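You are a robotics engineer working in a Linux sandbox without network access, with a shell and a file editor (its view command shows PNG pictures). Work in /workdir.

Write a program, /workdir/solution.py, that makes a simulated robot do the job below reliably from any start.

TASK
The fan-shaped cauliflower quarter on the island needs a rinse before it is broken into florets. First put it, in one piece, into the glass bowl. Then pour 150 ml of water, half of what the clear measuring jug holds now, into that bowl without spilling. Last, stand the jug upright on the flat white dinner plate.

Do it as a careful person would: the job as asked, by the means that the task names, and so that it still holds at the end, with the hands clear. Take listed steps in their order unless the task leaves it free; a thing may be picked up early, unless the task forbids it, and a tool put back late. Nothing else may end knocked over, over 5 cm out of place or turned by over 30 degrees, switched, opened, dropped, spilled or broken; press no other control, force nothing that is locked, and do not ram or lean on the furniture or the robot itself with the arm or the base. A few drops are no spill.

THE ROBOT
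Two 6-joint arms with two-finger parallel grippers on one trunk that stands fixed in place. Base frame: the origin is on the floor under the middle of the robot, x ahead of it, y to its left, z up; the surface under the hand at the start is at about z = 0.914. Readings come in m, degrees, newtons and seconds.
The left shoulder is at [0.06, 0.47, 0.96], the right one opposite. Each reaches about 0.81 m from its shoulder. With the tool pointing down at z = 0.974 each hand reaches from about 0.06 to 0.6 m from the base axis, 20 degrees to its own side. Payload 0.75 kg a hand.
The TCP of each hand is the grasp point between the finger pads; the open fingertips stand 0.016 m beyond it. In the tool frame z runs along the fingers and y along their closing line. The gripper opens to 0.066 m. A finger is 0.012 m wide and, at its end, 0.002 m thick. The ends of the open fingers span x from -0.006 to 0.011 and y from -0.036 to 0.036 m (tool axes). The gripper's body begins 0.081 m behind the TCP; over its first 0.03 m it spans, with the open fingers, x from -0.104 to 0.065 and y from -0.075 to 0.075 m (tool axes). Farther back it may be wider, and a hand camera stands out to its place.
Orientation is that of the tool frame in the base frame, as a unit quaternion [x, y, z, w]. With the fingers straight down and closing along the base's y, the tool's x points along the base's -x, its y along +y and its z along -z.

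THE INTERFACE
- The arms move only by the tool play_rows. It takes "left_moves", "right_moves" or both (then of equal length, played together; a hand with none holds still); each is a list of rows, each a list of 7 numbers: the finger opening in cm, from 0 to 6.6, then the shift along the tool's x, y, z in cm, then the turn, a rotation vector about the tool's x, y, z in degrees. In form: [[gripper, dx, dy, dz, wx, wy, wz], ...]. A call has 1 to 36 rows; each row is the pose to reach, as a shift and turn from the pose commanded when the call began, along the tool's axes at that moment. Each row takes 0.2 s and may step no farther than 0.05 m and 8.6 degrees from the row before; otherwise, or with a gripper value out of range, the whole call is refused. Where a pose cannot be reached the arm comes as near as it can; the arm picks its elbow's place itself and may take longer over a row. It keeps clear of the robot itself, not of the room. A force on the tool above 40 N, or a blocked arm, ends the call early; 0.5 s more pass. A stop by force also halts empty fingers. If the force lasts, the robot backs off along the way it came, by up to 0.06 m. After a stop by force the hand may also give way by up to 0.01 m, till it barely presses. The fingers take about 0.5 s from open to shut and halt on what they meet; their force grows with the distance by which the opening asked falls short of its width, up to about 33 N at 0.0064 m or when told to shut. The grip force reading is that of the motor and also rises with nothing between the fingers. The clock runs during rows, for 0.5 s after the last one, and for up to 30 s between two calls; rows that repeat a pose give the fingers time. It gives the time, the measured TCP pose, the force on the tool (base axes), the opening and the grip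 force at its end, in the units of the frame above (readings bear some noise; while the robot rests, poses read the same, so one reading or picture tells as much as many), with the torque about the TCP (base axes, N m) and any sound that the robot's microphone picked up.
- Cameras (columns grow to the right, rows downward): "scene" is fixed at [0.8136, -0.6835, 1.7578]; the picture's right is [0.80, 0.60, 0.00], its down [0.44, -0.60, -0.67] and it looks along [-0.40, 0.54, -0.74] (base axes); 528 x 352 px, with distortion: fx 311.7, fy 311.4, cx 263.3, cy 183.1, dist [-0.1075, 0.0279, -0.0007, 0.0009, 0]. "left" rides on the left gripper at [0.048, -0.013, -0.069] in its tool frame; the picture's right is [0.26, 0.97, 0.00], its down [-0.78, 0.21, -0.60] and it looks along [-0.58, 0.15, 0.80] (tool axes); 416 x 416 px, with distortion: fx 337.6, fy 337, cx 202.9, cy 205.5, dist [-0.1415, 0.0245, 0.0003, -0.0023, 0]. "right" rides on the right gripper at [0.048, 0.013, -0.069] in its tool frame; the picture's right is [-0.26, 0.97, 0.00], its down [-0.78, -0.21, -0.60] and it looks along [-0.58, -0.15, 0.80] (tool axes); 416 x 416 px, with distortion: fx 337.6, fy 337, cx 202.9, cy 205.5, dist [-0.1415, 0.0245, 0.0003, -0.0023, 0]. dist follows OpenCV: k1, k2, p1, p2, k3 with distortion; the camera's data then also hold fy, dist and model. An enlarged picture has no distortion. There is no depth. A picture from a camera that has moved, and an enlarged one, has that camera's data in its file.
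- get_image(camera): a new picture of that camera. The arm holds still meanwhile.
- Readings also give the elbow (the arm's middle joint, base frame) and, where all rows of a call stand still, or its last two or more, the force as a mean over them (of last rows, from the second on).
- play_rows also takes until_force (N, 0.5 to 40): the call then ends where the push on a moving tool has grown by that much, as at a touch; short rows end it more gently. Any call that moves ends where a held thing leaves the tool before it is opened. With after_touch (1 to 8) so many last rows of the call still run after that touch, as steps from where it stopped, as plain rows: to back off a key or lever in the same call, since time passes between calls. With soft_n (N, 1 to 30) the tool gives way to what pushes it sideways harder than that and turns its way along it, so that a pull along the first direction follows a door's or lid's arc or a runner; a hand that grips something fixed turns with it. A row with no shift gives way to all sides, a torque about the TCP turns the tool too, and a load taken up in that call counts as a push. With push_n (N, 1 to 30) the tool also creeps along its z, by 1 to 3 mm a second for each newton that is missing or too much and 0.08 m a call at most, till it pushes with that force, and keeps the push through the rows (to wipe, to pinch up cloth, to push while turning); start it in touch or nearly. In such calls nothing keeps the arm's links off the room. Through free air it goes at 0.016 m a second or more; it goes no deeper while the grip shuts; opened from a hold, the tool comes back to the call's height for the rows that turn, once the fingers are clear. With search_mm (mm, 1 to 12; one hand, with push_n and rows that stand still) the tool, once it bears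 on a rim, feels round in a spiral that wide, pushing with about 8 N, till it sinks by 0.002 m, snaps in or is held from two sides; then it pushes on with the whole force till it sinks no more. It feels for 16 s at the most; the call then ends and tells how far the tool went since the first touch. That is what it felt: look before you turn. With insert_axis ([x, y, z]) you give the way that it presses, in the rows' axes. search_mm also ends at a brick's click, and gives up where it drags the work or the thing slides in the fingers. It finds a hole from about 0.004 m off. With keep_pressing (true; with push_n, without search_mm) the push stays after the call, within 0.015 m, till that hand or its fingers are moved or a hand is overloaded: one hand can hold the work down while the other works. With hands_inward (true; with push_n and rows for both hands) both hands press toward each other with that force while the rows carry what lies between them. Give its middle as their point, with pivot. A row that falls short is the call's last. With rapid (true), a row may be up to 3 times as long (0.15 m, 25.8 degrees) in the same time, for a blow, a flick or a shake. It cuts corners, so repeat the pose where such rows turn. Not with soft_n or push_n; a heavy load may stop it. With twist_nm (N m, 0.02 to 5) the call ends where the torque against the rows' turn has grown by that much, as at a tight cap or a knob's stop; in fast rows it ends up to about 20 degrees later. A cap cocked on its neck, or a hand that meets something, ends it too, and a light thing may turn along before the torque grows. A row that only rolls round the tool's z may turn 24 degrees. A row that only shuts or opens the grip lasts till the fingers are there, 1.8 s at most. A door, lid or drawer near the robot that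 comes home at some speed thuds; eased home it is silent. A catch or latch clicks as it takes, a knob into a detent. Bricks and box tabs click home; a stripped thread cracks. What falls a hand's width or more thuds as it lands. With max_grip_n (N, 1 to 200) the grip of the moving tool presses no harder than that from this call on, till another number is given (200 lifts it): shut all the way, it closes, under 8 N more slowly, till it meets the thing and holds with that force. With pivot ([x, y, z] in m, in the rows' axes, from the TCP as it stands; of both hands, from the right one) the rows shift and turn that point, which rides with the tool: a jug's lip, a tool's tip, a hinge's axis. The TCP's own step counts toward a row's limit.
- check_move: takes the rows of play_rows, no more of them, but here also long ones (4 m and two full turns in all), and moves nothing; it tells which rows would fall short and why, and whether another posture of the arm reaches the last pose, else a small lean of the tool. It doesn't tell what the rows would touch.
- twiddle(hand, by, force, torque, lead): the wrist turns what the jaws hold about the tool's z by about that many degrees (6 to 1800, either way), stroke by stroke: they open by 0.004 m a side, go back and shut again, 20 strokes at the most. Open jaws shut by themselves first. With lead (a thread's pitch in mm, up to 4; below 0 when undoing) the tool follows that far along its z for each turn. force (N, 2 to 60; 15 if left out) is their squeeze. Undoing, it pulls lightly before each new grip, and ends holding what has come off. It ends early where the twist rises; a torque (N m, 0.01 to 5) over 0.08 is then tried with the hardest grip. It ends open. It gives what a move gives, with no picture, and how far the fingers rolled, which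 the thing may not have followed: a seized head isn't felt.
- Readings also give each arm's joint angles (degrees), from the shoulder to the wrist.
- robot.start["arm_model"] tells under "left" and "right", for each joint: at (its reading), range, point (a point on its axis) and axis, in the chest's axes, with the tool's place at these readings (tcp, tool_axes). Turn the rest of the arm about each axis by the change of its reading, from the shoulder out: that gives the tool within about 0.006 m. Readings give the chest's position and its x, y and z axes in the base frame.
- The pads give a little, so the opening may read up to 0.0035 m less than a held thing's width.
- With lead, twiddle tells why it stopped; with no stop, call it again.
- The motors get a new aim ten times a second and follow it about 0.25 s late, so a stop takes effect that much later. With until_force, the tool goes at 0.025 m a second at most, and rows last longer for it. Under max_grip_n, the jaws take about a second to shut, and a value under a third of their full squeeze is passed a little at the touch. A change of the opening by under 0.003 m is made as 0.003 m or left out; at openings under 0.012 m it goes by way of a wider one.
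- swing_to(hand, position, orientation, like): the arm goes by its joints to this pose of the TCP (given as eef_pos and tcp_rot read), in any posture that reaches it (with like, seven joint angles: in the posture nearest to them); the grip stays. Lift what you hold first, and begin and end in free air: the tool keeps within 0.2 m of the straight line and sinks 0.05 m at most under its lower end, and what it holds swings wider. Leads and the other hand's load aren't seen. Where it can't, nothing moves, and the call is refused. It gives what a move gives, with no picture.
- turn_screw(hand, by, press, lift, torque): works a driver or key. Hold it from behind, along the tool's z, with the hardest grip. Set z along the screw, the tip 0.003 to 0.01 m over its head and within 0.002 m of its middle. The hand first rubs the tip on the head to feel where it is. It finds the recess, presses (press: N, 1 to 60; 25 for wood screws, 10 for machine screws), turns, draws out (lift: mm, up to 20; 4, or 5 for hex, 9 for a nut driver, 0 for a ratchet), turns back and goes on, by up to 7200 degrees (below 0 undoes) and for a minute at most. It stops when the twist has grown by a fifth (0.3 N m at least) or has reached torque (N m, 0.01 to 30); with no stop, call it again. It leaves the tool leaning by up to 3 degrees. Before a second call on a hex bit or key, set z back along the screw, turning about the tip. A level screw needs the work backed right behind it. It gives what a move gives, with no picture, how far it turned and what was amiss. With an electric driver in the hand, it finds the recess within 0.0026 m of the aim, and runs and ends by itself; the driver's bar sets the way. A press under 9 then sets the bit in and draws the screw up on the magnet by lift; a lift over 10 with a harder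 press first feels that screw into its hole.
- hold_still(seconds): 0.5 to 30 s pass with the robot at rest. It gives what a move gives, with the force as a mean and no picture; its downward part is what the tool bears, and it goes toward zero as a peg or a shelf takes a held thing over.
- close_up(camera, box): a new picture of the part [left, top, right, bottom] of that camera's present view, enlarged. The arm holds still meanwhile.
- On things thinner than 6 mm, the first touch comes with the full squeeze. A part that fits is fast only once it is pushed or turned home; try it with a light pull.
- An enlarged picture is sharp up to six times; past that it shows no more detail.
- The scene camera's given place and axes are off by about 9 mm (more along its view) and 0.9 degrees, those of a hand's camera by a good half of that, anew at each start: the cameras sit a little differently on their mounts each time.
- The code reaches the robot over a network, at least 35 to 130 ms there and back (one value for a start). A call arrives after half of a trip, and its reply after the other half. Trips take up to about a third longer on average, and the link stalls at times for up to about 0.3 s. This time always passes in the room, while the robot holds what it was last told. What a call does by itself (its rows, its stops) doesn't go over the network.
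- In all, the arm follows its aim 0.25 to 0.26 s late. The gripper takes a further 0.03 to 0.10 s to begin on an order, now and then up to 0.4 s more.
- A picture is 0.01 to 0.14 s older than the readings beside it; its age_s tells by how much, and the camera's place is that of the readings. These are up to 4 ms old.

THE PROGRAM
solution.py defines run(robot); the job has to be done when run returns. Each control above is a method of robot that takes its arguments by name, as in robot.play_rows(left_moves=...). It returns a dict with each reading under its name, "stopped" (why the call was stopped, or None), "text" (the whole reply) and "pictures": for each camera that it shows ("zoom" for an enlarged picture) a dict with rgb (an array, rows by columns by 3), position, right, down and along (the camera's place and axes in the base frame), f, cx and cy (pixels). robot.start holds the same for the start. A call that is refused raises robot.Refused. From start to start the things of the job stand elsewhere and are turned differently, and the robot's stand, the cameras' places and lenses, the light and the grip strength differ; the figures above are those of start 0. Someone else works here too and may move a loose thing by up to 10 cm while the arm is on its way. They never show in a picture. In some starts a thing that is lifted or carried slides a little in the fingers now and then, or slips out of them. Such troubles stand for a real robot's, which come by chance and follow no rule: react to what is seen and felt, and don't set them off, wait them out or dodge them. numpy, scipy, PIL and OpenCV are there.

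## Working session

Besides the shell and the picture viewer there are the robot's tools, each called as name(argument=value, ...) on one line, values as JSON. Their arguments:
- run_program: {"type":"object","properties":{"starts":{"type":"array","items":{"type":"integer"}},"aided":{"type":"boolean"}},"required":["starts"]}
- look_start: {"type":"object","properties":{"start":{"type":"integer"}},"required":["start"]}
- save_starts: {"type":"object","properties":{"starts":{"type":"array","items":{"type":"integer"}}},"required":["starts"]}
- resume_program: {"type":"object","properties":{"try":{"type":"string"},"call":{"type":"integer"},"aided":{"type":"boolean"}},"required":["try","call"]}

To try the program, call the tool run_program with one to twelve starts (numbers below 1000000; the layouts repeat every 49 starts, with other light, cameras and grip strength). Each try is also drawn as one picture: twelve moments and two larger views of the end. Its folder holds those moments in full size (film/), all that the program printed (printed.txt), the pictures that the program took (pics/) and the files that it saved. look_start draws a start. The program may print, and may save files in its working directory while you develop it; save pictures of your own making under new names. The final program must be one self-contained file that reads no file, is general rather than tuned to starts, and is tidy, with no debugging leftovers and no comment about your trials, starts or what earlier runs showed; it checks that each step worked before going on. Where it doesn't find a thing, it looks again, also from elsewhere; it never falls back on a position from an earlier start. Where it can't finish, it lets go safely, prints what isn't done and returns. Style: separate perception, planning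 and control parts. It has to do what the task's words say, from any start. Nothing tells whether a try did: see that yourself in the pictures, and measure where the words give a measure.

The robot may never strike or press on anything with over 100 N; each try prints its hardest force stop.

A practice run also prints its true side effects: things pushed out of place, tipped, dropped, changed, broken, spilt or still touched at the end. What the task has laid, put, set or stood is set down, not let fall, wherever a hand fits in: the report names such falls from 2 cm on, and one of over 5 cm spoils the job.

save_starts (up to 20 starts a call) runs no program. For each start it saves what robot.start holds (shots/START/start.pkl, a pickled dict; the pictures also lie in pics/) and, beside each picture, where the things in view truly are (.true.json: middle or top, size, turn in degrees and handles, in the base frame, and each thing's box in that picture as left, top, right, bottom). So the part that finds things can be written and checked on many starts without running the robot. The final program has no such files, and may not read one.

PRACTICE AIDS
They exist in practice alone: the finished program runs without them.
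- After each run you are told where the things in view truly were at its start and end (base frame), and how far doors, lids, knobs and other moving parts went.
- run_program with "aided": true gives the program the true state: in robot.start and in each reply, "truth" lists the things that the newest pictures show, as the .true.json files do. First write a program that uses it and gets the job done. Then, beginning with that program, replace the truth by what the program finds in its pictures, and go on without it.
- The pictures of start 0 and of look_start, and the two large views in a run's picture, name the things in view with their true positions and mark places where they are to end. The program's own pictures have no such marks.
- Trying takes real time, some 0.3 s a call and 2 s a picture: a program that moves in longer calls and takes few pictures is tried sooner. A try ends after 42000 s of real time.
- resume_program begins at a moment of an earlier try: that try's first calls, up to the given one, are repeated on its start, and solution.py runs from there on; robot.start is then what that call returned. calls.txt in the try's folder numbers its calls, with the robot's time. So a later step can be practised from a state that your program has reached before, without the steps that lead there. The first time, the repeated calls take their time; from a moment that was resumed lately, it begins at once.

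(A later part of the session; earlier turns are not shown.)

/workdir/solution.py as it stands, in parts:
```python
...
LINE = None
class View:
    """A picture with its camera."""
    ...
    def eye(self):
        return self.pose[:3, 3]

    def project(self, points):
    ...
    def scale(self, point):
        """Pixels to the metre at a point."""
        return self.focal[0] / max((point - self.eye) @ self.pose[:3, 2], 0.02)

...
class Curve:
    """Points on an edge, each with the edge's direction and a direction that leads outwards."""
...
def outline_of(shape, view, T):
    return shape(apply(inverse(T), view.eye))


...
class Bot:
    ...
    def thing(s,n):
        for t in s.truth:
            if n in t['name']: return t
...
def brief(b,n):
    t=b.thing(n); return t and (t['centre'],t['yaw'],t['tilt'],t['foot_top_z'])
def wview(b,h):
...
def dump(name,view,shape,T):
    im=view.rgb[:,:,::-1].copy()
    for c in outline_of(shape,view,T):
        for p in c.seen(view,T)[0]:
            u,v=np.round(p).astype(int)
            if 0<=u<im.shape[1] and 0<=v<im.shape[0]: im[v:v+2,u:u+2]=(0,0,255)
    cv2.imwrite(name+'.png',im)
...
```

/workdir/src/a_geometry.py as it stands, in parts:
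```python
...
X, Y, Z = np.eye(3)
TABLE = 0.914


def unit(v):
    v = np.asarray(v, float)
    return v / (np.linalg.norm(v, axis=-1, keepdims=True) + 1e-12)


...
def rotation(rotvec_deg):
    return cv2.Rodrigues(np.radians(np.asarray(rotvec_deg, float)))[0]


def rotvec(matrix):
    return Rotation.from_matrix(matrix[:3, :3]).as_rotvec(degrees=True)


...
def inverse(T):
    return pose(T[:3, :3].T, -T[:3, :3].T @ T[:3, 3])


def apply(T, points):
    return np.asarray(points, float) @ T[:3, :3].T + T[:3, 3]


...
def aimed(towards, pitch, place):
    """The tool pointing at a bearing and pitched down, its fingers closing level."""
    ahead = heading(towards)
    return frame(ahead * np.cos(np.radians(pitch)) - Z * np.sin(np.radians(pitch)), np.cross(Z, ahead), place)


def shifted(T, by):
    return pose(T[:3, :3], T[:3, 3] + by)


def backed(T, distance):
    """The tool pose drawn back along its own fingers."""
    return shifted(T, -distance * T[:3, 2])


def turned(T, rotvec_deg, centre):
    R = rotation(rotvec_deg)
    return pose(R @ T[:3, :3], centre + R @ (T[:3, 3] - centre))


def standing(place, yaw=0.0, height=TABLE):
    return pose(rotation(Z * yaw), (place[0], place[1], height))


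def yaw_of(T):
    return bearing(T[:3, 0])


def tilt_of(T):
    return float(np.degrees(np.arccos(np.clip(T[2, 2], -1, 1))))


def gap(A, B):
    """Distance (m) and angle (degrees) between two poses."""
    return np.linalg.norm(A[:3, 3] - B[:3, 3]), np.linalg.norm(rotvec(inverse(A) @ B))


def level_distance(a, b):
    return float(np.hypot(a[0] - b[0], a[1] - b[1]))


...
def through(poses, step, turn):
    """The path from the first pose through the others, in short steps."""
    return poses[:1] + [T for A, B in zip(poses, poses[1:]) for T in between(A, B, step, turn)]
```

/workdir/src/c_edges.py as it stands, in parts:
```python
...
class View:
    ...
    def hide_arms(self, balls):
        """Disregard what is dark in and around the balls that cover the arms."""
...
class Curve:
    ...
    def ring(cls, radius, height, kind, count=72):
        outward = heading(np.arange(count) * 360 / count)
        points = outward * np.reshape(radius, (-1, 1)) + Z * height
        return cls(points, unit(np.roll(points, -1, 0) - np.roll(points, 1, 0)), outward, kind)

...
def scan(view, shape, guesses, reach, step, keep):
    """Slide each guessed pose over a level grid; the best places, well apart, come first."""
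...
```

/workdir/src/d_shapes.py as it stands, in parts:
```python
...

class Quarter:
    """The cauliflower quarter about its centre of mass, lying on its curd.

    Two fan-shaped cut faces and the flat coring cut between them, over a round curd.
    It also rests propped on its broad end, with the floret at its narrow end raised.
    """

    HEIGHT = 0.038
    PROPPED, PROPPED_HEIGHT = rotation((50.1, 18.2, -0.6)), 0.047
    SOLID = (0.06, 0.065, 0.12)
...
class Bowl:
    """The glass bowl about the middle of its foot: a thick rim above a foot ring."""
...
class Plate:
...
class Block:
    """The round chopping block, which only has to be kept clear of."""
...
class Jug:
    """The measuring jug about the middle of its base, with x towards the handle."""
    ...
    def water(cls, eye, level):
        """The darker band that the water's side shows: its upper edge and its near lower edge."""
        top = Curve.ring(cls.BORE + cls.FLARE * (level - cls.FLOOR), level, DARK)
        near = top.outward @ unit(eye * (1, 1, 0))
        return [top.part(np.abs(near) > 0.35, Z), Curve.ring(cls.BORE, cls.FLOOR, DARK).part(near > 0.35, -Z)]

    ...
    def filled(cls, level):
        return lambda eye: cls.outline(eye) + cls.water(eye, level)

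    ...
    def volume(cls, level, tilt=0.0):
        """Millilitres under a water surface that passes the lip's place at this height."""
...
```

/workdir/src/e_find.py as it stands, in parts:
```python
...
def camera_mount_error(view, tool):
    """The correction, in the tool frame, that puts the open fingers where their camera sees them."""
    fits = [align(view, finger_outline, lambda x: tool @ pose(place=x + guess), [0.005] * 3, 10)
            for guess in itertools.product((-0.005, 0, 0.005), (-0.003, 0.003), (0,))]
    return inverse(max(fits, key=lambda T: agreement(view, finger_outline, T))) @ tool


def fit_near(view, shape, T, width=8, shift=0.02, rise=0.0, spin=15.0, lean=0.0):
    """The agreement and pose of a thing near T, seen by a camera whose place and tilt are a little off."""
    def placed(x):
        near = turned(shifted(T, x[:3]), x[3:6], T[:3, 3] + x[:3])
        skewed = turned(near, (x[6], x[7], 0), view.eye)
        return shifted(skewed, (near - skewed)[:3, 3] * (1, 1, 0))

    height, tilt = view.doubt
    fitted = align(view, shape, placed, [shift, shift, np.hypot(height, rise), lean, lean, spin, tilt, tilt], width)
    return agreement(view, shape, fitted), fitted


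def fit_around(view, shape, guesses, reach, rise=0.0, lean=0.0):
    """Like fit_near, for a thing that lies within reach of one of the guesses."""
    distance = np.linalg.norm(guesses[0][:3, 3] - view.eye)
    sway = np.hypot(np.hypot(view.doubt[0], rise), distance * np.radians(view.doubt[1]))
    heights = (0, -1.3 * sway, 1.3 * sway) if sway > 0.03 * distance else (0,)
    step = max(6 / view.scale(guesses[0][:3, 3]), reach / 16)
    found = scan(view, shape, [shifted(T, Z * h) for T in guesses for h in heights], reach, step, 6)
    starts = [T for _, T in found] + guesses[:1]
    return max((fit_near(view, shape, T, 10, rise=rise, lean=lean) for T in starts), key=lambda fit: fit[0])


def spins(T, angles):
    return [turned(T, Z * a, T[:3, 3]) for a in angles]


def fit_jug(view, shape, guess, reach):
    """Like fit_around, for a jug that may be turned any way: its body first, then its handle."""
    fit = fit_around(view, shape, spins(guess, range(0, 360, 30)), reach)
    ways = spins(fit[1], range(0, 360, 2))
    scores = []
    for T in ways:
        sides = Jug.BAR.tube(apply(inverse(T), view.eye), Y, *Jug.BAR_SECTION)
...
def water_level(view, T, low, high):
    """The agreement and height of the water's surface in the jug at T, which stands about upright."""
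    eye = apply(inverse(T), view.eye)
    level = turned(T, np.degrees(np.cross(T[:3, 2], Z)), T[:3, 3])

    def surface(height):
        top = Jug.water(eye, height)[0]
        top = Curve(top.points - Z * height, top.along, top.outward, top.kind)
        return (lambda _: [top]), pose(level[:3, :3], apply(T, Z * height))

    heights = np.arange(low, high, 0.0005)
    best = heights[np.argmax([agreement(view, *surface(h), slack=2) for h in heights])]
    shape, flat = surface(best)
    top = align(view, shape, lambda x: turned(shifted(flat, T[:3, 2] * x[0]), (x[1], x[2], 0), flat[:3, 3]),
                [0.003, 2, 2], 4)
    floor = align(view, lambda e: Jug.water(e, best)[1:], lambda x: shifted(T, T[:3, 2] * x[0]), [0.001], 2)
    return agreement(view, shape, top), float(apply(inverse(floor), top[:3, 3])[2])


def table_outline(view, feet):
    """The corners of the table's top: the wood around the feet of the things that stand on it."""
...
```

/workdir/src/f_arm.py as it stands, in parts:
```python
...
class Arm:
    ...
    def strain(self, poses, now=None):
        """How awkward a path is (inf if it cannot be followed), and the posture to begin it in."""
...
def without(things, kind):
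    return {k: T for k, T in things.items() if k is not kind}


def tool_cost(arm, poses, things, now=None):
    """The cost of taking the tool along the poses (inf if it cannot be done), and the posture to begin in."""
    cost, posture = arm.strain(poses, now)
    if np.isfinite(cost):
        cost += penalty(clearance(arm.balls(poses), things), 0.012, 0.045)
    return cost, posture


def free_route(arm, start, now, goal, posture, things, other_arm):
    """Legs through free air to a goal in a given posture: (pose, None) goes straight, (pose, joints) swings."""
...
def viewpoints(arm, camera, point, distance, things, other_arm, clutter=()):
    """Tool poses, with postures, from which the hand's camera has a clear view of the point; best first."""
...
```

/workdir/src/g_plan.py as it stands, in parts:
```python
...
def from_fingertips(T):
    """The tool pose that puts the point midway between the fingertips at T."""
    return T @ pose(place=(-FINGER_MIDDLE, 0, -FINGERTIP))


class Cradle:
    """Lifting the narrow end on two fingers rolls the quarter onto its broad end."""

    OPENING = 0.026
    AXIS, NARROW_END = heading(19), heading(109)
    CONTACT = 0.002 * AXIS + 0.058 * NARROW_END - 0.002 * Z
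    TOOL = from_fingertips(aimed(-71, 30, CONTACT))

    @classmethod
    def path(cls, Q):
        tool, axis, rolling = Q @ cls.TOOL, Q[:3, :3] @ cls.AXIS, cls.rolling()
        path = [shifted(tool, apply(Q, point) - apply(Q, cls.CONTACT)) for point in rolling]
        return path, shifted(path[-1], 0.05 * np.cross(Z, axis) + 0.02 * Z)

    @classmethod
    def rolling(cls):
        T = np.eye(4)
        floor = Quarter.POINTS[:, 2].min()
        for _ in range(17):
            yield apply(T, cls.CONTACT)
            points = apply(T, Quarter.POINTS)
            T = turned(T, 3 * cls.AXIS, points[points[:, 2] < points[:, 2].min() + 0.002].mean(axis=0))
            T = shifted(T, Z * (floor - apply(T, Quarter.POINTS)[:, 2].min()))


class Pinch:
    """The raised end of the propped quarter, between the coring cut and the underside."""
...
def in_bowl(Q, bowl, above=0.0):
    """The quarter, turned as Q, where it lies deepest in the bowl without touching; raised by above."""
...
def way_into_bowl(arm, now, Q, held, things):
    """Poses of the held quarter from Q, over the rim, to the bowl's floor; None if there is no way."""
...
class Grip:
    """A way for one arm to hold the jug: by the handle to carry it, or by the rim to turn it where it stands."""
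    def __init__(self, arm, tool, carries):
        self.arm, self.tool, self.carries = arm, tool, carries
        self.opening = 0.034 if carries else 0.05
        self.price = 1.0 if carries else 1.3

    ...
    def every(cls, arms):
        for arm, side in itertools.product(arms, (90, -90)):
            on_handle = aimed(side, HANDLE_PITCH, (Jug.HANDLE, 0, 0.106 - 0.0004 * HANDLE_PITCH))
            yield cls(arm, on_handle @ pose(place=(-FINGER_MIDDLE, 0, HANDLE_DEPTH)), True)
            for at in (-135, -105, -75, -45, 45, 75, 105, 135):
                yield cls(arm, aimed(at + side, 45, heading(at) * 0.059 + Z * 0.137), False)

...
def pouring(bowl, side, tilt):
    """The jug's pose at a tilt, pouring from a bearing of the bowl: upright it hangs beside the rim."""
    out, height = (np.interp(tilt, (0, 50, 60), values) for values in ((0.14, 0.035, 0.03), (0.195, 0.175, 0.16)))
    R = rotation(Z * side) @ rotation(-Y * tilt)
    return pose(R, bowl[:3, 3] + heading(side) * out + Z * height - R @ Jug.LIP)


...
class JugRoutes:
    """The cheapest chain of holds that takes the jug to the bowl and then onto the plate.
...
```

```bash
cd /workdir
cat > src/ee_cameras.py <<'E'
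class Cameras:
    """Takes pictures and gives them as Views in the frame in which the hands move."""

    def __init__(self, link, hands):
        self.link, self.hands = link, hands
        self.scene_shift = np.zeros(3)
        self.wide = {name: View(picture) for name, picture in link.readings["pictures"].items()}
        self.scene = self.wide["scene"].pose
        self.mount_error = {side: camera_mount_error(self.wide[side], hand.pose) for side, hand in hands.items()}
        self.on_tool = {side: self.mount_error[side] @ inverse(hand.pose) @ self.wide[side].pose
                        for side, hand in hands.items()}

    def box(self, camera, point, radius):
        """The part of the camera's picture that shows a ball around the point."""
        wide = self.wide[camera]
        wide.pose = (shifted(self.scene, self.scene_shift) if camera == "scene"
                     else self.hands[camera].pose @ self.on_tool[camera])
        half = wide.size / wide.size[1] * np.clip(radius * wide.scale(point), wide.size[1] / 12, wide.size[1] / 2)
        middle = np.clip(wide.project(point), half, wide.size - half)
        return np.concatenate([middle - half, middle + half]).astype(int).tolist()

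    def view(self, camera, point=None, radius=None):
        """A new picture, enlarged around the point if one is given."""
        if point is None:
            picture = self.link.call("get_image", camera=camera)["pictures"][camera]
        else:
            picture = self.link.call("close_up", camera=camera, box=self.box(camera, point, radius))["pictures"]["zoom"]
        if camera == "scene":
            view = View(picture)
            view.pose = shifted(view.pose, self.scene_shift)
        else:
            view, tool = View(picture, (0.005, 3.0)), self.hands[camera].pose
            view.pose = tool @ self.mount_error[camera] @ inverse(tool) @ view.pose
        view.hide_arms(np.vstack([hand.balls() for hand in self.hands.values()]))
        return view


E
cat > src/h_control.py <<'E'
# ----------------------------------------------------------------------------
# Control: the hands
# ----------------------------------------------------------------------------


class Setback(Exception):
    """A step did not work out; it may be tried again."""


class Link:
    """The robot's controls and its newest readings."""

    def __init__(self, robot):
        self.robot, self.readings = robot, dict(robot.start)

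    def call(self, control, **arguments):
        try:
            reply = getattr(self.robot, control)(**arguments)
        except self.robot.Refused as refusal:
            raise Setback(f"{control} was refused: {refusal}") from refusal
        self.readings.update(reply)
        return reply


class Hand:
    """One arm. Its joints are soft, so it aims past its goal by a bias that offsets the sag."""

    WIDE = 0.066

    def __init__(self, link, side):
        self.link, self.side, self.arm = link, side, Arm(side, link.readings)
        self.opening = self.WIDE
        self.home, self.home_posture = self.pose, self.joints
        self.restart(self.pose)

    def restart(self, T):
        self.goal, self.aim, self.bias = T, T, np.zeros(6)

    def reading(self, name):
        return self.link.readings[f"{self.side}_{name}"]

    @property
    def pose(self):
        return pose(Rotation.from_quat(self.reading("tcp_rot")).as_matrix(), self.reading("eef_pos"))

    @property
    def joints(self):
        return np.delete(self.reading("joint angles"), 2)

    @property
    def width(self):
        return self.reading("gripper_width")

    def balls(self):
        return self.arm.balls([self.pose])[0]

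    def check(self, reply):
        if reply["stopped"]:
            self.restart(self.pose)
            raise Setback(reply["stopped"])

    def play(self, aims, **options):
        for first in range(0, len(aims), 36):
            steps = [inverse(self.aim) @ T for T in aims[first:first + 36]]
            rows = [[100 * self.opening, *(100 * T[:3, 3]).tolist(), *rotvec(T).tolist()] for T in steps]
            reply = self.link.call("play_rows", **{f"{self.side}_moves": rows}, **options)
            self.aim = self.aim @ steps[-1]
            self.check(reply)

    def follow(self, poses, step=0.03, turn=6.0, rest=1):
        """Move through the poses, by step metres and turn degrees a row, and stay for rest rows."""
        biased = [pose(rotation(self.bias[3:]) @ T[:3, :3], T[:3, 3] + self.bias[:3]) for T in poses]
        self.goal = poses[-1]
        self.play(through([self.aim] + biased, step, turn)[1:] + biased[-1:] * rest)

    def trim(self, rounds=2):
        """Shift the aim until the tool is at its goal. Only for free air."""
        for _ in range(rounds):
            error = np.concatenate([(self.goal - self.pose)[:3, 3], rotvec(self.goal @ inverse(self.pose))])
            if np.linalg.norm(error[:3]) < 0.0015 and np.linalg.norm(error[3:]) < 1:
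                return
            limit = np.repeat((0.05, 10), 3)
            self.bias = np.clip(self.bias + error, -limit, limit)
            self.follow([self.goal], step=0.01, turn=3)

    def reach(self, T, step=0.015):
        self.follow([T], step, 5)
        self.trim()

    def swing(self, T, posture):
        reply = self.link.call("swing_to", hand=self.side, position=T[:3, 3].tolist(),
                               orientation=Rotation.from_matrix(T[:3, :3]).as_quat().tolist(),
                               like=np.insert(posture, 2, 0).tolist())
        self.restart(T)
        self.check(reply)

    def fingers(self, opening, rows=4, **options):
        self.opening = opening
        self.play([self.aim] * rows, **options)

    def shut(self, force, rows=8):
        self.fingers(0.0, rows, max_grip_n=force)


E
cat > src/i_workspace.py <<'E'
# ----------------------------------------------------------------------------
# Control: looking around and moving among the things
# ----------------------------------------------------------------------------


class Workspace:
    """The hands, the cameras, and where the things were last seen."""

    MIDDLE, EXTENT = np.array([0.5, 0.0, TABLE]), (0.3, 0.62)
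    SURE, ENOUGH = 0.5, 0.33

    def __init__(self, robot):
        self.link = Link(robot)
        self.hands = {side: Hand(self.link, side) for side in ("left", "right")}
        self.cameras = Cameras(self.link, self.hands)
        self.things, self.table = {}, None
        self.level = Jug.level(2 * PORTION)
        self.holder = None

    def other(self, hand):
        return self.hands["left" if hand.side == "right" else "right"]

    def travel(self, hand, T, posture):
        """Take an empty hand through free air, moving the other aside if it is in the way."""
        other = self.other(hand)
        legs = free_route(hand.arm, hand.pose, hand.joints, T, posture, self.things, other.balls())
        if legs is None and other is not self.holder and gap(other.goal, other.home)[0] > 0.02:
            self.park(other)
            return self.travel(hand, T, posture)
        if legs is None:
            raise Setback(f"the {hand.side} hand has no free way")
        for goal, joints in legs:
            if joints is None:
                hand.follow([goal], rest=0)
            else:
                hand.swing(goal, joints)

    def park(self, hand):
        if gap(hand.goal, hand.home)[0] > 0.02:
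            hand.goal = hand.home
            self.travel(hand, hand.home, hand.home_posture)

    def stand_off(self, hand, point, distance, busy=None, clutter=(), choice=0):
        """Aim a hand's camera at the point, clear of the balls that the other arm takes up."""
        busy = self.other(hand).balls() if busy is None else busy
        options = viewpoints(hand.arm, self.cameras.on_tool[hand.side], point, distance, self.things, busy, clutter)
        for _ in range(choice):
            options = [o for o in options if gap(o[0], options[0][0])[0] > 0.15]
        if not options:
            raise Setback(f"the {hand.side} camera has no clear view")
        self.travel(hand, *options[0])
        hand.follow([options[0][0]], rest=2)

    def outline(self, kind):
        return Jug.filled(self.level) if kind is Jug else kind.outline

    def fit(self, kind, view, guess, reach):
        """The agreement and pose of a resting thing within reach of a guess."""
        if kind is Jug:
            return fit_jug(view, self.outline(Jug), guess, reach)
        if kind is Quarter:
            return fit_quarter(view, guess, reach, self.SURE)
        return fit_around(view, kind.outline, [guess], reach)

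    def candidates(self, kind, view):
        """Likely places of a thing anywhere in a picture, leaving out those that other things take up."""
        guesses, shape = kind.search(self.MIDDLE + X * 0.3 * (kind is Block), self.level)
        found = scan(view, shape, guesses, self.EXTENT, 0.008 if kind is Quarter else 0.005, 12)
        return [T for _, T in found if self.has_room(kind, T)]

    def has_room(self, kind, T):
        return all(level_distance(T[:3, 3], U[:3, 3]) > 0.7 * (kind.SOLID[0] + other.SOLID[0])
                   for other, U in without(self.things, kind).items() if {kind, other} != {Jug, Plate})

    def sightings(self, kind):
        """Fits of a thing, from the quickest look to the most thorough."""
        def enlarged(camera, guess):
            return self.fit(kind, self.cameras.view(camera, kind.middle(guess), kind.SIZE + 0.04), guess, 0.035)

        def search(camera):
            return (enlarged(camera, guess) for guess in self.candidates(kind, self.cameras.view(camera))[:3])

        if kind in self.things:
            yield enlarged("scene", self.things[kind])
        yield from search("scene")
        for hand in self.hands.values():
            if hand is not self.holder:
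                side = np.sign(hand.arm.shoulder[1])
                point = self.things[kind][:3, 3] if kind in self.things else self.MIDDLE + Y * side * 0.15
                self.stand_off(hand, point, 0.45)
                yield from search(hand.side)
                self.park(hand)
        yield from search("scene")

    def locate(self, kind):
        """Find a resting thing anew, and note where it is."""
        best = (0.0, None)
        for fit in self.sightings(kind):
            best = max(best, fit, key=lambda f: f[0])
            if best[0] > self.SURE:
                break
        if best[0] < self.ENOUGH:
            raise Setback(f"the {kind.__name__.lower()} is nowhere to be seen")
        self.things[kind] = kind.resting(best[1])
        return self.things[kind]

    def survey(self):
        for kind in (Bowl, Plate, Quarter, Jug):
            self.locate(kind)
        view = self.cameras.view("scene")
        for guess in self.candidates(Block, view)[:1]:
            self.things[Block] = Block.resting(fit_near(view, Block.outline, guess, 3)[1])
        self.table = table_outline(view, np.array([T[:2, 3] for T in self.things.values()]))

    def look_closely(self, hand, kind, guess, reach):
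        """The pose of a thing, as the hand that is about to take it sees it."""
        view = self.cameras.view(hand.side)
        fit = fit_around(view, self.outline(kind), spins(guess, (0, -10, 10)), reach, lean=4.0 * (kind is Quarter))
        if fit[0] < self.ENOUGH:
            raise Setback(f"the {kind.__name__.lower()} is not where it was")
        return fit[1]

    def register(self, kind, T):
        """Shift what the scene camera sees so that it agrees with a hand that sees the thing at T."""
        known = self.things[kind]
        view = self.cameras.view("scene", kind.middle(known), kind.SIZE + 0.04)
        score, seen = fit_around(view, self.outline(kind), [known], 0.02)
        shift = (T - seen)[:3, 3] * (1, 1, 0)
        if score > self.ENOUGH + 0.1 and np.linalg.norm(shift) < 0.06:
            self.cameras.scene_shift += shift
            self.things = {k: shifted(U, shift) for k, U in self.things.items()}
            self.table = np.float32(self.table + shift[:2])
        self.things[kind] = kind.resting(T)

    def approach(self, hand, kind, T, tool, posture, distances):
        """Bring the open hand up to a thing in stages, with a new look at each; gives the thing's pose."""
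        self.travel(hand, backed(T @ tool, distances[0]), posture)
        for stage, distance in enumerate(distances):
            hand.reach(backed(T @ tool, distance))
            T = self.look_closely(hand, kind, T, 0.02 if stage else 0.04)
            if stage == 0 and kind is Quarter:
                self.register(kind, T)
            if not np.isfinite(hand.arm.strain([T @ tool], hand.joints)[0]):
                raise Setback(f"the {kind.__name__.lower()} is out of reach")
        return T

    def relate(self, kind, expected, reference):
        """Where the held thing is among the resting ones, from one picture of it and the reference thing."""
        def fits(camera):
            known = self.things[reference]
            ends = kind.middle(expected), reference.middle(known)
            view = self.cameras.view(camera, np.mean(ends, axis=0), np.linalg.norm(ends[0] - ends[1]) / 2 + 0.15)
            score, base = fit_around(view, reference.outline, [known], 0.05)
            if score < self.ENOUGH:
                self.locate(reference)
                return 0.0, None, None
            self.things[reference] = standing(known[:3, 3])
            if level_distance(base[:3, 3], known[:3, 3]) > 0.03:
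                self.locate(reference)
            true = self.things[reference]
            view.pose = pose(place=true[:3, 3]) @ inverse(upright_turn(base)) @ pose(place=-base[:3, 3]) @ view.pose
            view.doubt = (0.0, 0.3)
            held = fit_around(view, self.outline(kind), spins(expected, (0, -10, 10)), 0.04, rise=0.02, lean=6.0)
            return min(score, held[0]), held[1], view

        observer, best = self.other(self.holder), (0.0, None, None)
        for camera, move in ((observer.side, False), ("scene", False), (observer.side, True)):
            if move:
                self.stand_off(observer, kind.middle(expected), 0.42, choice=1)
            best = max(best, fits(camera), key=lambda f: f[0])
            if best[0] > self.ENOUGH + 0.1:
                break
        if best[0] < self.ENOUGH:
            raise Setback(f"the {kind.__name__.lower()} is not to be seen in the hand")
        return best[1]


E
cat > src/j_job.py <<'E'
# ----------------------------------------------------------------------------
# Control: the job
# ----------------------------------------------------------------------------


class QuarterJob:
    """Putting the quarter into the bowl in one piece."""

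    RELEASE_HEIGHT = 0.007

    def __init__(self, space):
        self.space = space

    def done(self):
        space = self.space
        bowl = space.locate(Bowl)
        centre = bowl[:3, 3] + Z * 0.055
        return paleness(space.cameras.view("scene", centre, 0.17), centre, 0.04) > 0.6

    def step(self):
        Q = self.space.locate(Quarter)
        if tilt_of(Q) < 25:
            self.prop_up(Q)
        else:
            self.move_into_bowl(Q)

    def choose_hand(self, Q, tool):
        options = []
        for hand in self.space.hands.values():
            path = [backed(Q @ tool, d) for d in (0.11, 0.05, 0)]
            options.append((*tool_cost(hand.arm, path, without(self.space.things, Quarter)), hand))
        cost, posture, hand = min(options, key=lambda option: option[0])
        if not np.isfinite(cost):
            raise Setback("no hand can get at the quarter's narrow end")
        return hand, posture

    def prop_up(self, Q):
        space = self.space
        hand, posture = self.choose_hand(Q, Cradle.TOOL)
        Q = space.approach(hand, Quarter, Q, Cradle.TOOL, posture, (0.11, 0.055))
        path, away = Cradle.path(Q)
        hand.opening = Cradle.OPENING
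        hand.reach(backed(path[0], 0.012))
        hand.follow(path, step=0.006, rest=3)
        hand.follow([away], step=0.008)
        hand.fingers(Hand.WIDE, 2)
        space.things[Quarter] = Quarter.resting(Q @ pose(Quarter.PROPPED, Cradle.ROLLS_BY))
        space.park(hand)

    def pinch(self, hand, Q, posture):
        Q = self.space.approach(hand, Quarter, Q, Pinch.TOOL, posture, (0.11, 0.06, 0.025))
        hand.opening = Pinch.OPENING
        hand.follow([backed(Q @ Pinch.TOOL, 0.003)], step=0.006, rest=0)
        hand.reach(Q @ Pinch.TOOL)
        hand.shut(2.0)
        if not Pinch.WIDTHS[0] < hand.width < Pinch.WIDTHS[1]:
            raise Setback("the fingers did not meet the quarter's narrow end")
        hand.shut(Pinch.FORCE, 5)
        self.space.holder = hand
        return Q

    def move_into_bowl(self, Q):
        space = self.space
        hand, posture = self.choose_hand(Q, Pinch.TOOL)
        ends = [Q @ Pinch.TOOL, shifted(in_bowl(Q, space.things[Bowl], 0.12) @ Pinch.TOOL, 0)]
        space.stand_off(space.other(hand), space.things[Bowl][:3, 3] + Z * 0.1, 0.42, hand.arm.balls(ends))
        Q = self.pinch(hand, Q, posture)
        held, unloaded = inverse(Q) @ hand.goal, hand.bias
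        space.locate(Bowl)
        way = way_into_bowl(hand.arm, hand.joints, Q, held, space.things)
        if way is None:
            raise Setback("there is no way from the quarter to the bowl")
        hand.follow([shifted(hand.goal, Z * 0.03)], step=0.004, rest=0)
        hand.follow([way[1] @ held], step=0.012)
        hand.trim(1)
        hand.follow([way[2] @ held], step=0.015, turn=4)
        hand.trim()
        del space.things[Quarter]
        for above in (0.03, self.RELEASE_HEIGHT):
            self.lower(hand, held, above)
        hand.fingers(Hand.WIDE, 5)
        space.holder, hand.bias = None, unloaded
        hand.follow([backed(hand.goal, 0.08)], step=0.01)
        for free in space.hands.values():
            space.park(free)

    def lower(self, hand, held, above):
        """Centre the held quarter over the bowl, then lower it to this height above its resting place."""
        for _ in range(3):
            if hand.width < Pinch.WIDTHS[0] - 0.005:
                raise Setback("the quarter slipped out")
            Q = self.space.relate(Quarter, hand.pose @ inverse(held), Bowl)
            shift = (in_bowl(Q, self.space.things[Bowl], above) - Q)[:3, 3]
            hand.reach(shifted(hand.pose, shift * (1, 1, 0)), 0.008)
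            if np.linalg.norm(shift[:2]) < 0.02:
                return hand.reach(shifted(hand.goal, Z * shift[2]), 0.006)
        raise Setback("the quarter does not come over the bowl")


class JugJob:
    """Pouring the portion into the bowl and standing the jug on the plate."""

    def __init__(self, space):
        self.space = space
        self.grips = list(Grip.every([hand.arm for hand in space.hands.values()]))
        self.dosing = None
        self.poured = False
        self.last_rest = self.hand = self.grip = self.held = self.unloaded = None

    def done(self):
        if not self.poured:
            return False
        jug, plate = (self.space.locate(kind) for kind in (Jug, Plate))
        return level_distance(jug[:3, 3], plate[:3, 3]) < Plate.FLOOR_RADIUS - Jug.FOOT

    def plan(self):
        space = self.space
        routes = JugRoutes(self.grips, space.things, space.table, self.last_rest)
        chain = routes.chain(not self.poured, *((self.grip, self.hand.joints) if space.holder else ()))
        if chain is None:
            raise Setback("no way was found to move the jug")
        return chain[0]

    def step(self):
        space = self.space
        for kind in (Bowl, Plate, Jug):
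            self.last_rest = space.locate(kind)
        carry = self.take(self.inspect())
        if not carry.grip.carries:
            return self.turn(carry)
        self.lift()
        while carry.side is not None:
            self.carry(carry.path[1:])
            self.pour(carry.side)
            space.things[Jug] = self.hand.goal @ inverse(self.held)
            space.locate(Plate)
            carry = self.plan()
        self.carry(carry.path[1:-1])
        self.set_down(carry.path[-1])

    def inspect(self):
        """Look at the jug with the hand that is to take it, until the plan fits what that hand sees."""
        space, carry = self.space, self.plan()
        for _ in range(3):
            hand, J = space.hands[carry.grip.arm.side], space.things[Jug]
            space.park(space.other(hand))
            space.stand_off(hand, Jug.middle(J), 0.3, clutter=[space.things[Bowl][:3, 3]])
            score, J = space.fit(Jug, space.cameras.view(hand.side), J, 0.05)
            if score < space.ENOUGH + 0.1:
                raise Setback("the jug is not where it was")
            space.register(Jug, J)
            if self.dosing is None:
                self.dosing = Dosing(self.measure(hand.side, J))
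            self.last_rest = space.things[Jug]
            carry = self.plan()
            if carry.grip.arm is hand.arm:
                break
        return carry

    def measure(self, camera, J):
        """The millilitres in the upright jug at J."""
        space = self.space
        view = space.cameras.view(camera, Jug.middle(J), Jug.SIZE + 0.015)
        J = fit_near(view, Jug.outline, J, 10, rise=0.01, lean=3.0)[1]
        score, level = water_level(view, J, 0.006, space.level + (0.025 if self.dosing is None else 0.003))
        if score < space.ENOUGH:
            raise Setback("the water's level is not to be seen")
        space.level = level
        return Jug.volume(level)

    def take(self, carry):
        space, grip = self.space, carry.grip
        hand = space.hands[grip.arm.side]
        J = space.approach(hand, Jug, space.things[Jug], grip.tool, carry.posture, (0.1, 0.055))
        hand.opening = grip.opening
        hand.reach(backed(J @ grip.tool, 0.035))
        hand.reach(J @ grip.tool, 0.008)
        hand.shut(200.0 if grip.carries else 15.0)
        if not grip.widths[0] < hand.width < grip.widths[1]:
            raise Setback("the fingers missed the jug")
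        self.hand, self.grip, self.unloaded = hand, grip, hand.bias
        self.held = inverse(space.things[Jug]) @ hand.goal
        space.holder = hand
        return carry

    def turn(self, carry):
        self.hand.follow([shifted(J @ self.held, Z * 0.003) for J in carry.path], step=0.008, turn=3, rest=2)
        self.let_go(carry.path[-1])

    def lift(self):
        self.hand.follow([shifted(self.hand.goal, Z * 0.06)], step=0.006)
        self.hand.trim()

    def carry(self, path):
        self.hand.follow([path[0] @ self.held], step=0.012)
        self.hand.trim(1)
        self.hand.follow([J @ self.held for J in path], step=0.014, turn=4, rest=2)
        self.hand.trim()

    def pour(self, side):
        space, hand = self.space, self.hand
        tilting = [pouring(space.things[Bowl], side, t) for t in JugRoutes.TILTS]
        observer = space.other(hand)
        space.things[Jug] = tilting[0]
        space.stand_off(observer, 0.65 * Jug.middle(tilting[0]) + 0.35 * Bowl.middle(space.things[Bowl]), 0.42,
                        hand.arm.balls([J @ self.held for J in tilting]), [space.things[Bowl][:3, 3]])
        for _ in range(10):
            bowl = self.line_up(side)
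            tilt = self.dosing.next_tilt(self.measure(observer.side, hand.pose @ inverse(self.held)))
            if tilt is None:
                self.poured = True
                return space.park(observer)
            self.dosing.reached(self.tilt(bowl, side, tilt))
        raise Setback("the water does not come out")

    def line_up(self, side):
        """See how the jug hangs beside the bowl; gives the bowl's pose as the holding hand has to take it."""
        space, hand = self.space, self.hand
        seen = space.relate(Jug, hand.pose @ inverse(self.held), Bowl)
        grip_point = self.grip.tool[:3, 3]
        felt = shifted(seen, hand.pose[:3, 3] - apply(seen, grip_point))
        if self.dosing.tilt is None or gap(inverse(felt) @ hand.pose, self.held)[1] > 3:
            self.held = inverse(felt) @ hand.pose
        bowl = shifted(space.things[Bowl], (felt - seen)[:3, 3])
        hand.reach(pouring(bowl, side, 0) @ self.held, 0.01)
        return bowl

    def tilt(self, bowl, side, tilt):
        """Tilt the jug over the bowl, let it run out and right it again; gives the tilt that was read."""
        hand = self.hand

        def tools(angles):
            return [pouring(bowl, side, t) @ self.held for t in angles]

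        hand.follow(tools(np.arange(3, 49, 3)))
        hand.trim()
        hand.follow(tools(np.linspace(48, tilt, 24)), rest=10)
        self.space.link.call("hold_still", seconds=3)
        read = tilt_of(hand.pose @ inverse(self.held))
        hand.follow(tools([*np.arange(tilt, 0, -3), 0]), rest=4)
        hand.trim()
        return read

    def set_down(self, J):
        space, hand = self.space, self.hand
        hand.reach(shifted(J, Z * 0.045) @ self.held, 0.008)
        if J[2, 3] > TABLE + Plate.FLOOR / 2:
            space.things[Jug] = J
            space.stand_off(space.other(hand), Jug.middle(J), 0.45)
            for _ in range(3):
                seen = space.relate(Jug, hand.pose @ inverse(self.held), Plate)
                shift = (space.things[Plate] - seen)[:3, 3] * (1, 1, 0)
                J = shifted(J, shift)
                hand.reach(shifted(hand.goal, shift), 0.008)
                if np.linalg.norm(shift) < 0.015:
                    break
        hand.bias = self.unloaded
        hand.follow([shifted(J, -Z * 0.002) @ self.held], step=0.004, turn=1, rest=3)
        self.let_go(J)

    def let_go(self, J):
        space, hand = self.space, self.hand
        hand.fingers(self.grip.opening)
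        space.holder, space.things[Jug] = None, Jug.resting(J)
        hand.follow([backed(hand.goal, 0.075)], step=0.01)
        hand.fingers(Hand.WIDE, 2)
        for free in space.hands.values():
            space.park(free)


def run(robot):
    space = Workspace(robot)
    space.survey()
    for job in (QuarterJob(space), JugJob(space)):
        for _ in range(8):
            job.step()
            if job.done():
                break
E
python3 - <<'E'
s=open('/workdir/src/d_shapes.py').read()
s=s.replace('''class Quarter:
''','''class Thing:
    """A kind of thing: its outline, the cone that covers it (SOLID) and the ball that shows all of it (SIZE)."""

    SOLID = SIZE = None

    @classmethod
    def resting(cls, T):
        """The pose on the table that is nearest to T."""
        return standing(T[:3, 3])

    @classmethod
    def middle(cls, T):
        return apply(T, Z * cls.SOLID[2] / 2)

    @classmethod
    def search(cls, place, _level):
        """The poses and the outline with which to look for it in a wide picture."""
        return [standing(place)], cls.outline


class Quarter(Thing):
''')
for k in('Bowl','Plate','Block','Jug'): s=s.replace(f'class {k}:',f'class {k}(Thing):')
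s=s.replace('''    @classmethod
    def outline(cls, eye):
        facing''','''    @classmethod
    def resting(cls, T):
        return pose(T[:3, :3], (*T[:2, 3], TABLE + (cls.HEIGHT if tilt_of(T) < 25 else cls.PROPPED_HEIGHT)))

    @classmethod
    def middle(cls, T):
        return T[:3, 3]

    @classmethod
    def search(cls, place, _level=None, every=30):
        return [T for turn in (np.eye(3), cls.PROPPED)
                for T in spins(cls.resting(pose(turn, place)), range(0, 360, every))], cls.outline

    @classmethod
    def outline(cls, eye):
        facing''')
s=s.replace('''    @classmethod
    def walls(cls, eye):''','''    @classmethod
    def resting(cls, T):
        return standing(T[:3, 3], yaw_of(T))

    @classmethod
    def search(cls, place, level):
        rim = Curve.ring(cls.TOP, cls.HEIGHT, LINE, 48)
        return [standing(place)], lambda eye: [rim] + cls.walls(eye) + cls.water(eye, level)

    @classmethod
    def walls(cls, eye):''')
s=s.rstrip()+'''

    @classmethod
    def level(cls, volume):
        levels = np.linspace(cls.FLOOR, cls.HEIGHT, 50)
        return float(np.interp(volume, [cls.volume(h) for h in levels], levels))

    @classmethod
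    def tilt_leaving(cls, volume):
        """The tilt at which all but this many millilitres run out."""
        tilts = np.arange(80.0, 30, -1)
        return float(np.interp(volume, [cls.volume(cls.HEIGHT, t) for t in tilts], tilts))


'''
open('/workdir/src/d_shapes.py','w').write(s)
s=open('/workdir/src/e_find.py').read()
s=s.replace('''def spins(T, angles):
    return [turned(T, Z * a, T[:3, 3]) for a in angles]
''','''def fit_quarter(view, guess, reach, sure):
    """Like fit_around, for a quarter that lies as guessed or else in any of its resting poses."""
    fit = fit_around(view, Quarter.outline, spins(guess, (0, -12, 12, -24, 24)), reach, lean=4.0)
    if fit[0] < sure:
        anyhow = fit_around(view, Quarter.outline, Quarter.search(guess[:3, 3], every=15)[0], reach, lean=4.0)
        fit = max(fit, anyhow, key=lambda f: f[0])
    return fit
''').replace("    level = turned(T, np.degrees(np.cross(T[:3, 2], Z)), T[:3, 3])\n","    level = inverse(upright_turn(T)) @ T\n")
open('/workdir/src/e_find.py','w').write(s)
s=open('/workdir/src/a_geometry.py').read()
s=s.replace('''def standing(place''','''def spins(T, angles):
    return [turned(T, Z * a, T[:3, 3]) for a in angles]


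def upright_turn(T):
    """The shortest turn from upright to the lean of T."""
    return pose(rotation(unit(np.cross(Z, T[:3, 2])) * tilt_of(T)))


def standing(place''').replace("TABLE = 0.914\n","TABLE = 0.914\nPORTION = 150.0\n")
open('/workdir/src/a_geometry.py','w').write(s)
s=open('/workdir/src/g_plan.py').read()
s=s.replace("    TOOL = from_fingertips(aimed(-71, 30, CONTACT))\n","    TOOL = from_fingertips(aimed(-71, 30, CONTACT))\n    ROLLS_BY = -0.04 * NARROW_END\n")
s=s.replace("        self.price = 1.0","        self.widths = (0.004, 0.016) if carries else (-0.001, 0.016)\n        self.price = 1.0")
s+='''class Dosing:
    """Tilts that pour the portion in ever smaller helpings, each corrected by what the last one left."""

    def __init__(self, volume):
        self.left, self.goal = volume, volume - PORTION
        self.tilt = None

    def reached(self, tilt):
        self.tilt = tilt

    def next_tilt(self, left):
        """The next tilt, given the millilitres left in the jug; None when enough is poured."""
        excess, flowed = left - self.goal, self.left - left > 5
        self.left = left
        if excess < 7:
            return None
        if self.tilt is None:
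            return Jug.tilt_leaving(self.goal + 0.55 * excess)
        if not flowed:
            return self.tilt + np.clip(0.02 * excess, 0.4, 3)
        return self.tilt + Jug.tilt_leaving(self.goal + 0.4 * max(excess - 25, 0)) - Jug.tilt_leaving(left)


'''
open('/workdir/src/g_plan.py','w').write(s)
E
cat > dev/dbg.py <<'E'


# ======== debug hooks (dev only) ========
import time as _time, traceback as _tb, pickle as _pk
_S = {'n': 0, 'truth': None, 'space': None, 'k': 0}
_log = open('log.txt', 'w')
def L(*a, show=False):
    s = ' '.join(str(x) for x in a); _log.write(f"[{_S['n']}] {s}\n"); _log.flush()
    if show: print(f"[{_S['n']}]", s)
def mm(v): return (np.asarray(v) * 1000).round().astype(int).tolist()
def tr(name):
    for t in _S['truth'] or []:
        if name in t['name']: return (t['centre'], t['yaw'], t['tilt'], t['foot_top_z'][0])
def desc(T): return f"{T[:3,3].round(3).tolist()} yaw {yaw_of(T):.0f} tilt {tilt_of(T):.1f}"
def _wrap(cls, name):
    def deco(f):
        old = getattr(cls, name)
        setattr(cls, name, lambda self, *a, **k: f(old, self, *a, **k))
    return deco
@_wrap(Link, 'call')
def _(old, self, control, **a):
    r = old(self, control, **a); _S['n'] += 1
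    if r.get('truth'): _S['truth'] = r['truth']
    if r.get('stopped'): L('STOP', r['stopped'][:200], show=True)
    return r
@_wrap(Cameras, 'view')
def _(old, self, camera, *a):
    v = old(self, camera, *a); v.tag = f"{_S['n']:03d}{camera[0]}"
    _pk.dump(dict(pose=v.pose, focal=v.focal, centre=v.centre, lens=v.lens, doubt=v.doubt, png=cv2.imencode('.png', v.rgb)[1], hidden=np.packbits(v.hidden), truth=_S['truth']), open(f'v{v.tag}.pkl', 'wb'))
    return v
def _dump(view, shape, T, score):
    if not hasattr(view, 'im'):
        view.im = view.rgb[:, :, ::-1].copy(); view.im[view.hidden, 0] = 120; view.row = 0
    for c in outline_of(shape, view, T):
        for u, v in np.round(c.seen(view, T)[0]).astype(int):
            if 0 <= u < view.im.shape[1] and 0 <= v < view.im.shape[0]: view.im[v:v + 2, u:u + 2] = (0, 0, 255)
    view.row += 1; cv2.putText(view.im, f'{score:.2f}', (3, 14 + 14 * view.row), 0, .45, (0, 255, 0), 1)
    cv2.imwrite(f'o{view.tag}.jpg', view.im)
_depth = [0]
def _fitter(name, shape_of):
    old = globals()[name]
    def f(view, *a, **k):
        _depth[0] += 1
        try: r = old(view, *a, **k)
        finally: _depth[0] -= 1
        if not _depth[0] and hasattr(view, 'tag'):
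            g = a[0] if name == 'fit_quarter' else a[1]; g = g[0] if isinstance(g, list) else g
            shape = shape_of(a); _dump(view, shape, r[1], r[0]); L('  fit', view.tag, getattr(shape, '__qualname__', '').split('.')[0], f'{r[0]:.2f}', desc(r[1]), 'd', mm((r[1] - g)[:3, 3]), rotvec(r[1] @ inverse(g)).round(1).tolist())
            _pk.dump((name, g, r), open(f'f{view.tag}_{view.row}.pkl', 'wb'))
        return r
    globals()[name] = f
for _n in ('fit_near', 'fit_around', 'fit_jug'): _fitter(_n, lambda a: a[0])
_fitter('fit_quarter', lambda a: Quarter.outline)
_wl = water_level
def water_level(view, T, *a):
    r = _wl(view, T, *a); _dump(view, lambda e: Jug.water(e, r[1]), T, r[0]); L('  level', view.tag, f'{r[0]:.2f} {r[1]*1000:.1f} mm {Jug.volume(r[1]):.0f} ml'); return r
_pl = paleness
def paleness(*a):
    r = _pl(*a); L('  pale', round(r, 2)); return r
def _step(cls, name, show=False):
    @_wrap(cls, name)
    def _(old, self, *a, **k):
        L(name, '...')
        try: r = old(self, *a, **k)
        except Setback as e: L(name, 'SETBACK', str(e)[:120], show=name in ('step', 'done', 'survey')); raise
        sp = self if isinstance(self, Workspace) else self.space; h = sp.holder
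        L(name, 'ok', f"t={sp.link.readings['time']:.0f}", '' if h is None else f"w={h.width} g={h.reading('grip_force')} bias={mm(h.bias[:3])}{h.bias[3:].round(1).tolist()} q={h.joints.round().tolist()}", r if isinstance(r, (float, bool, np.bool_)) else '', tr('quarter' if cls is QuarterJob else 'jug'), show=show)
        return r
for _n in ('step', 'done', 'prop_up', 'pinch', 'lower', 'move_into_bowl'): _step(QuarterJob, _n)
for _n in ('step', 'done', 'take', 'turn', 'lift', 'carry', 'line_up', 'tilt', 'set_down', 'let_go'): _step(JugJob, _n)
_step(Workspace, 'survey')
@_wrap(JugJob, 'plan')
def _(old, self):
    c = old(self); L('plan', c.grip.arm.side, 'handle' if c.grip.carries else 'rim', c.side, desc(c.path[-1]), 'h', round(c.path[1][2, 3] - TABLE, 2)); return c
@_wrap(Dosing, 'next_tilt')
def _(old, self, left):
    t = self.tilt; r = old(self, left); L(f'dose read {t and round(t,1)} left {left:.0f} goal {self.goal:.0f} next {r and round(r,1)}', show=True); return r
_run = run
def run(robot):
    _S['truth'] = robot.start.get('truth')
    try: _run(robot)
    except Exception: L(_tb.format_exc()[-600:], show=True)
E
cat > dev/mkd.sh <<'E'
#!/bin/bash
cd /workdir; LC_ALL=C; cat $(ls src/*.py | LC_ALL=C sort) dev/dbg.py $1 > solution.py; python3 -c "import ast;exec(open('solution.py').read().split('# ======== debug')[0])"
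E
chmod +x dev/mkd.sh; dev/mkd.sh; ls src | LC_ALL=C sort; wc -l solution.py
```

```text
a_geometry.py
c_edges.py
d_shapes.py
e_find.py
ee_cameras.py
f_arm.py
g_plan.py
h_control.py
i_workspace.py
j_job.py
1779 solution.py
```

```bash
cd /workdir; wc -l src/*.py
```

```text
  129 src/a_geometry.py
  232 src/c_edges.py
  204 src/d_shapes.py
  105 src/e_find.py
   37 src/ee_cameras.py
  170 src/f_arm.py
  261 src/g_plan.py
  104 src/h_control.py
  177 src/i_workspace.py
  278 src/j_job.py
 1697 total
```

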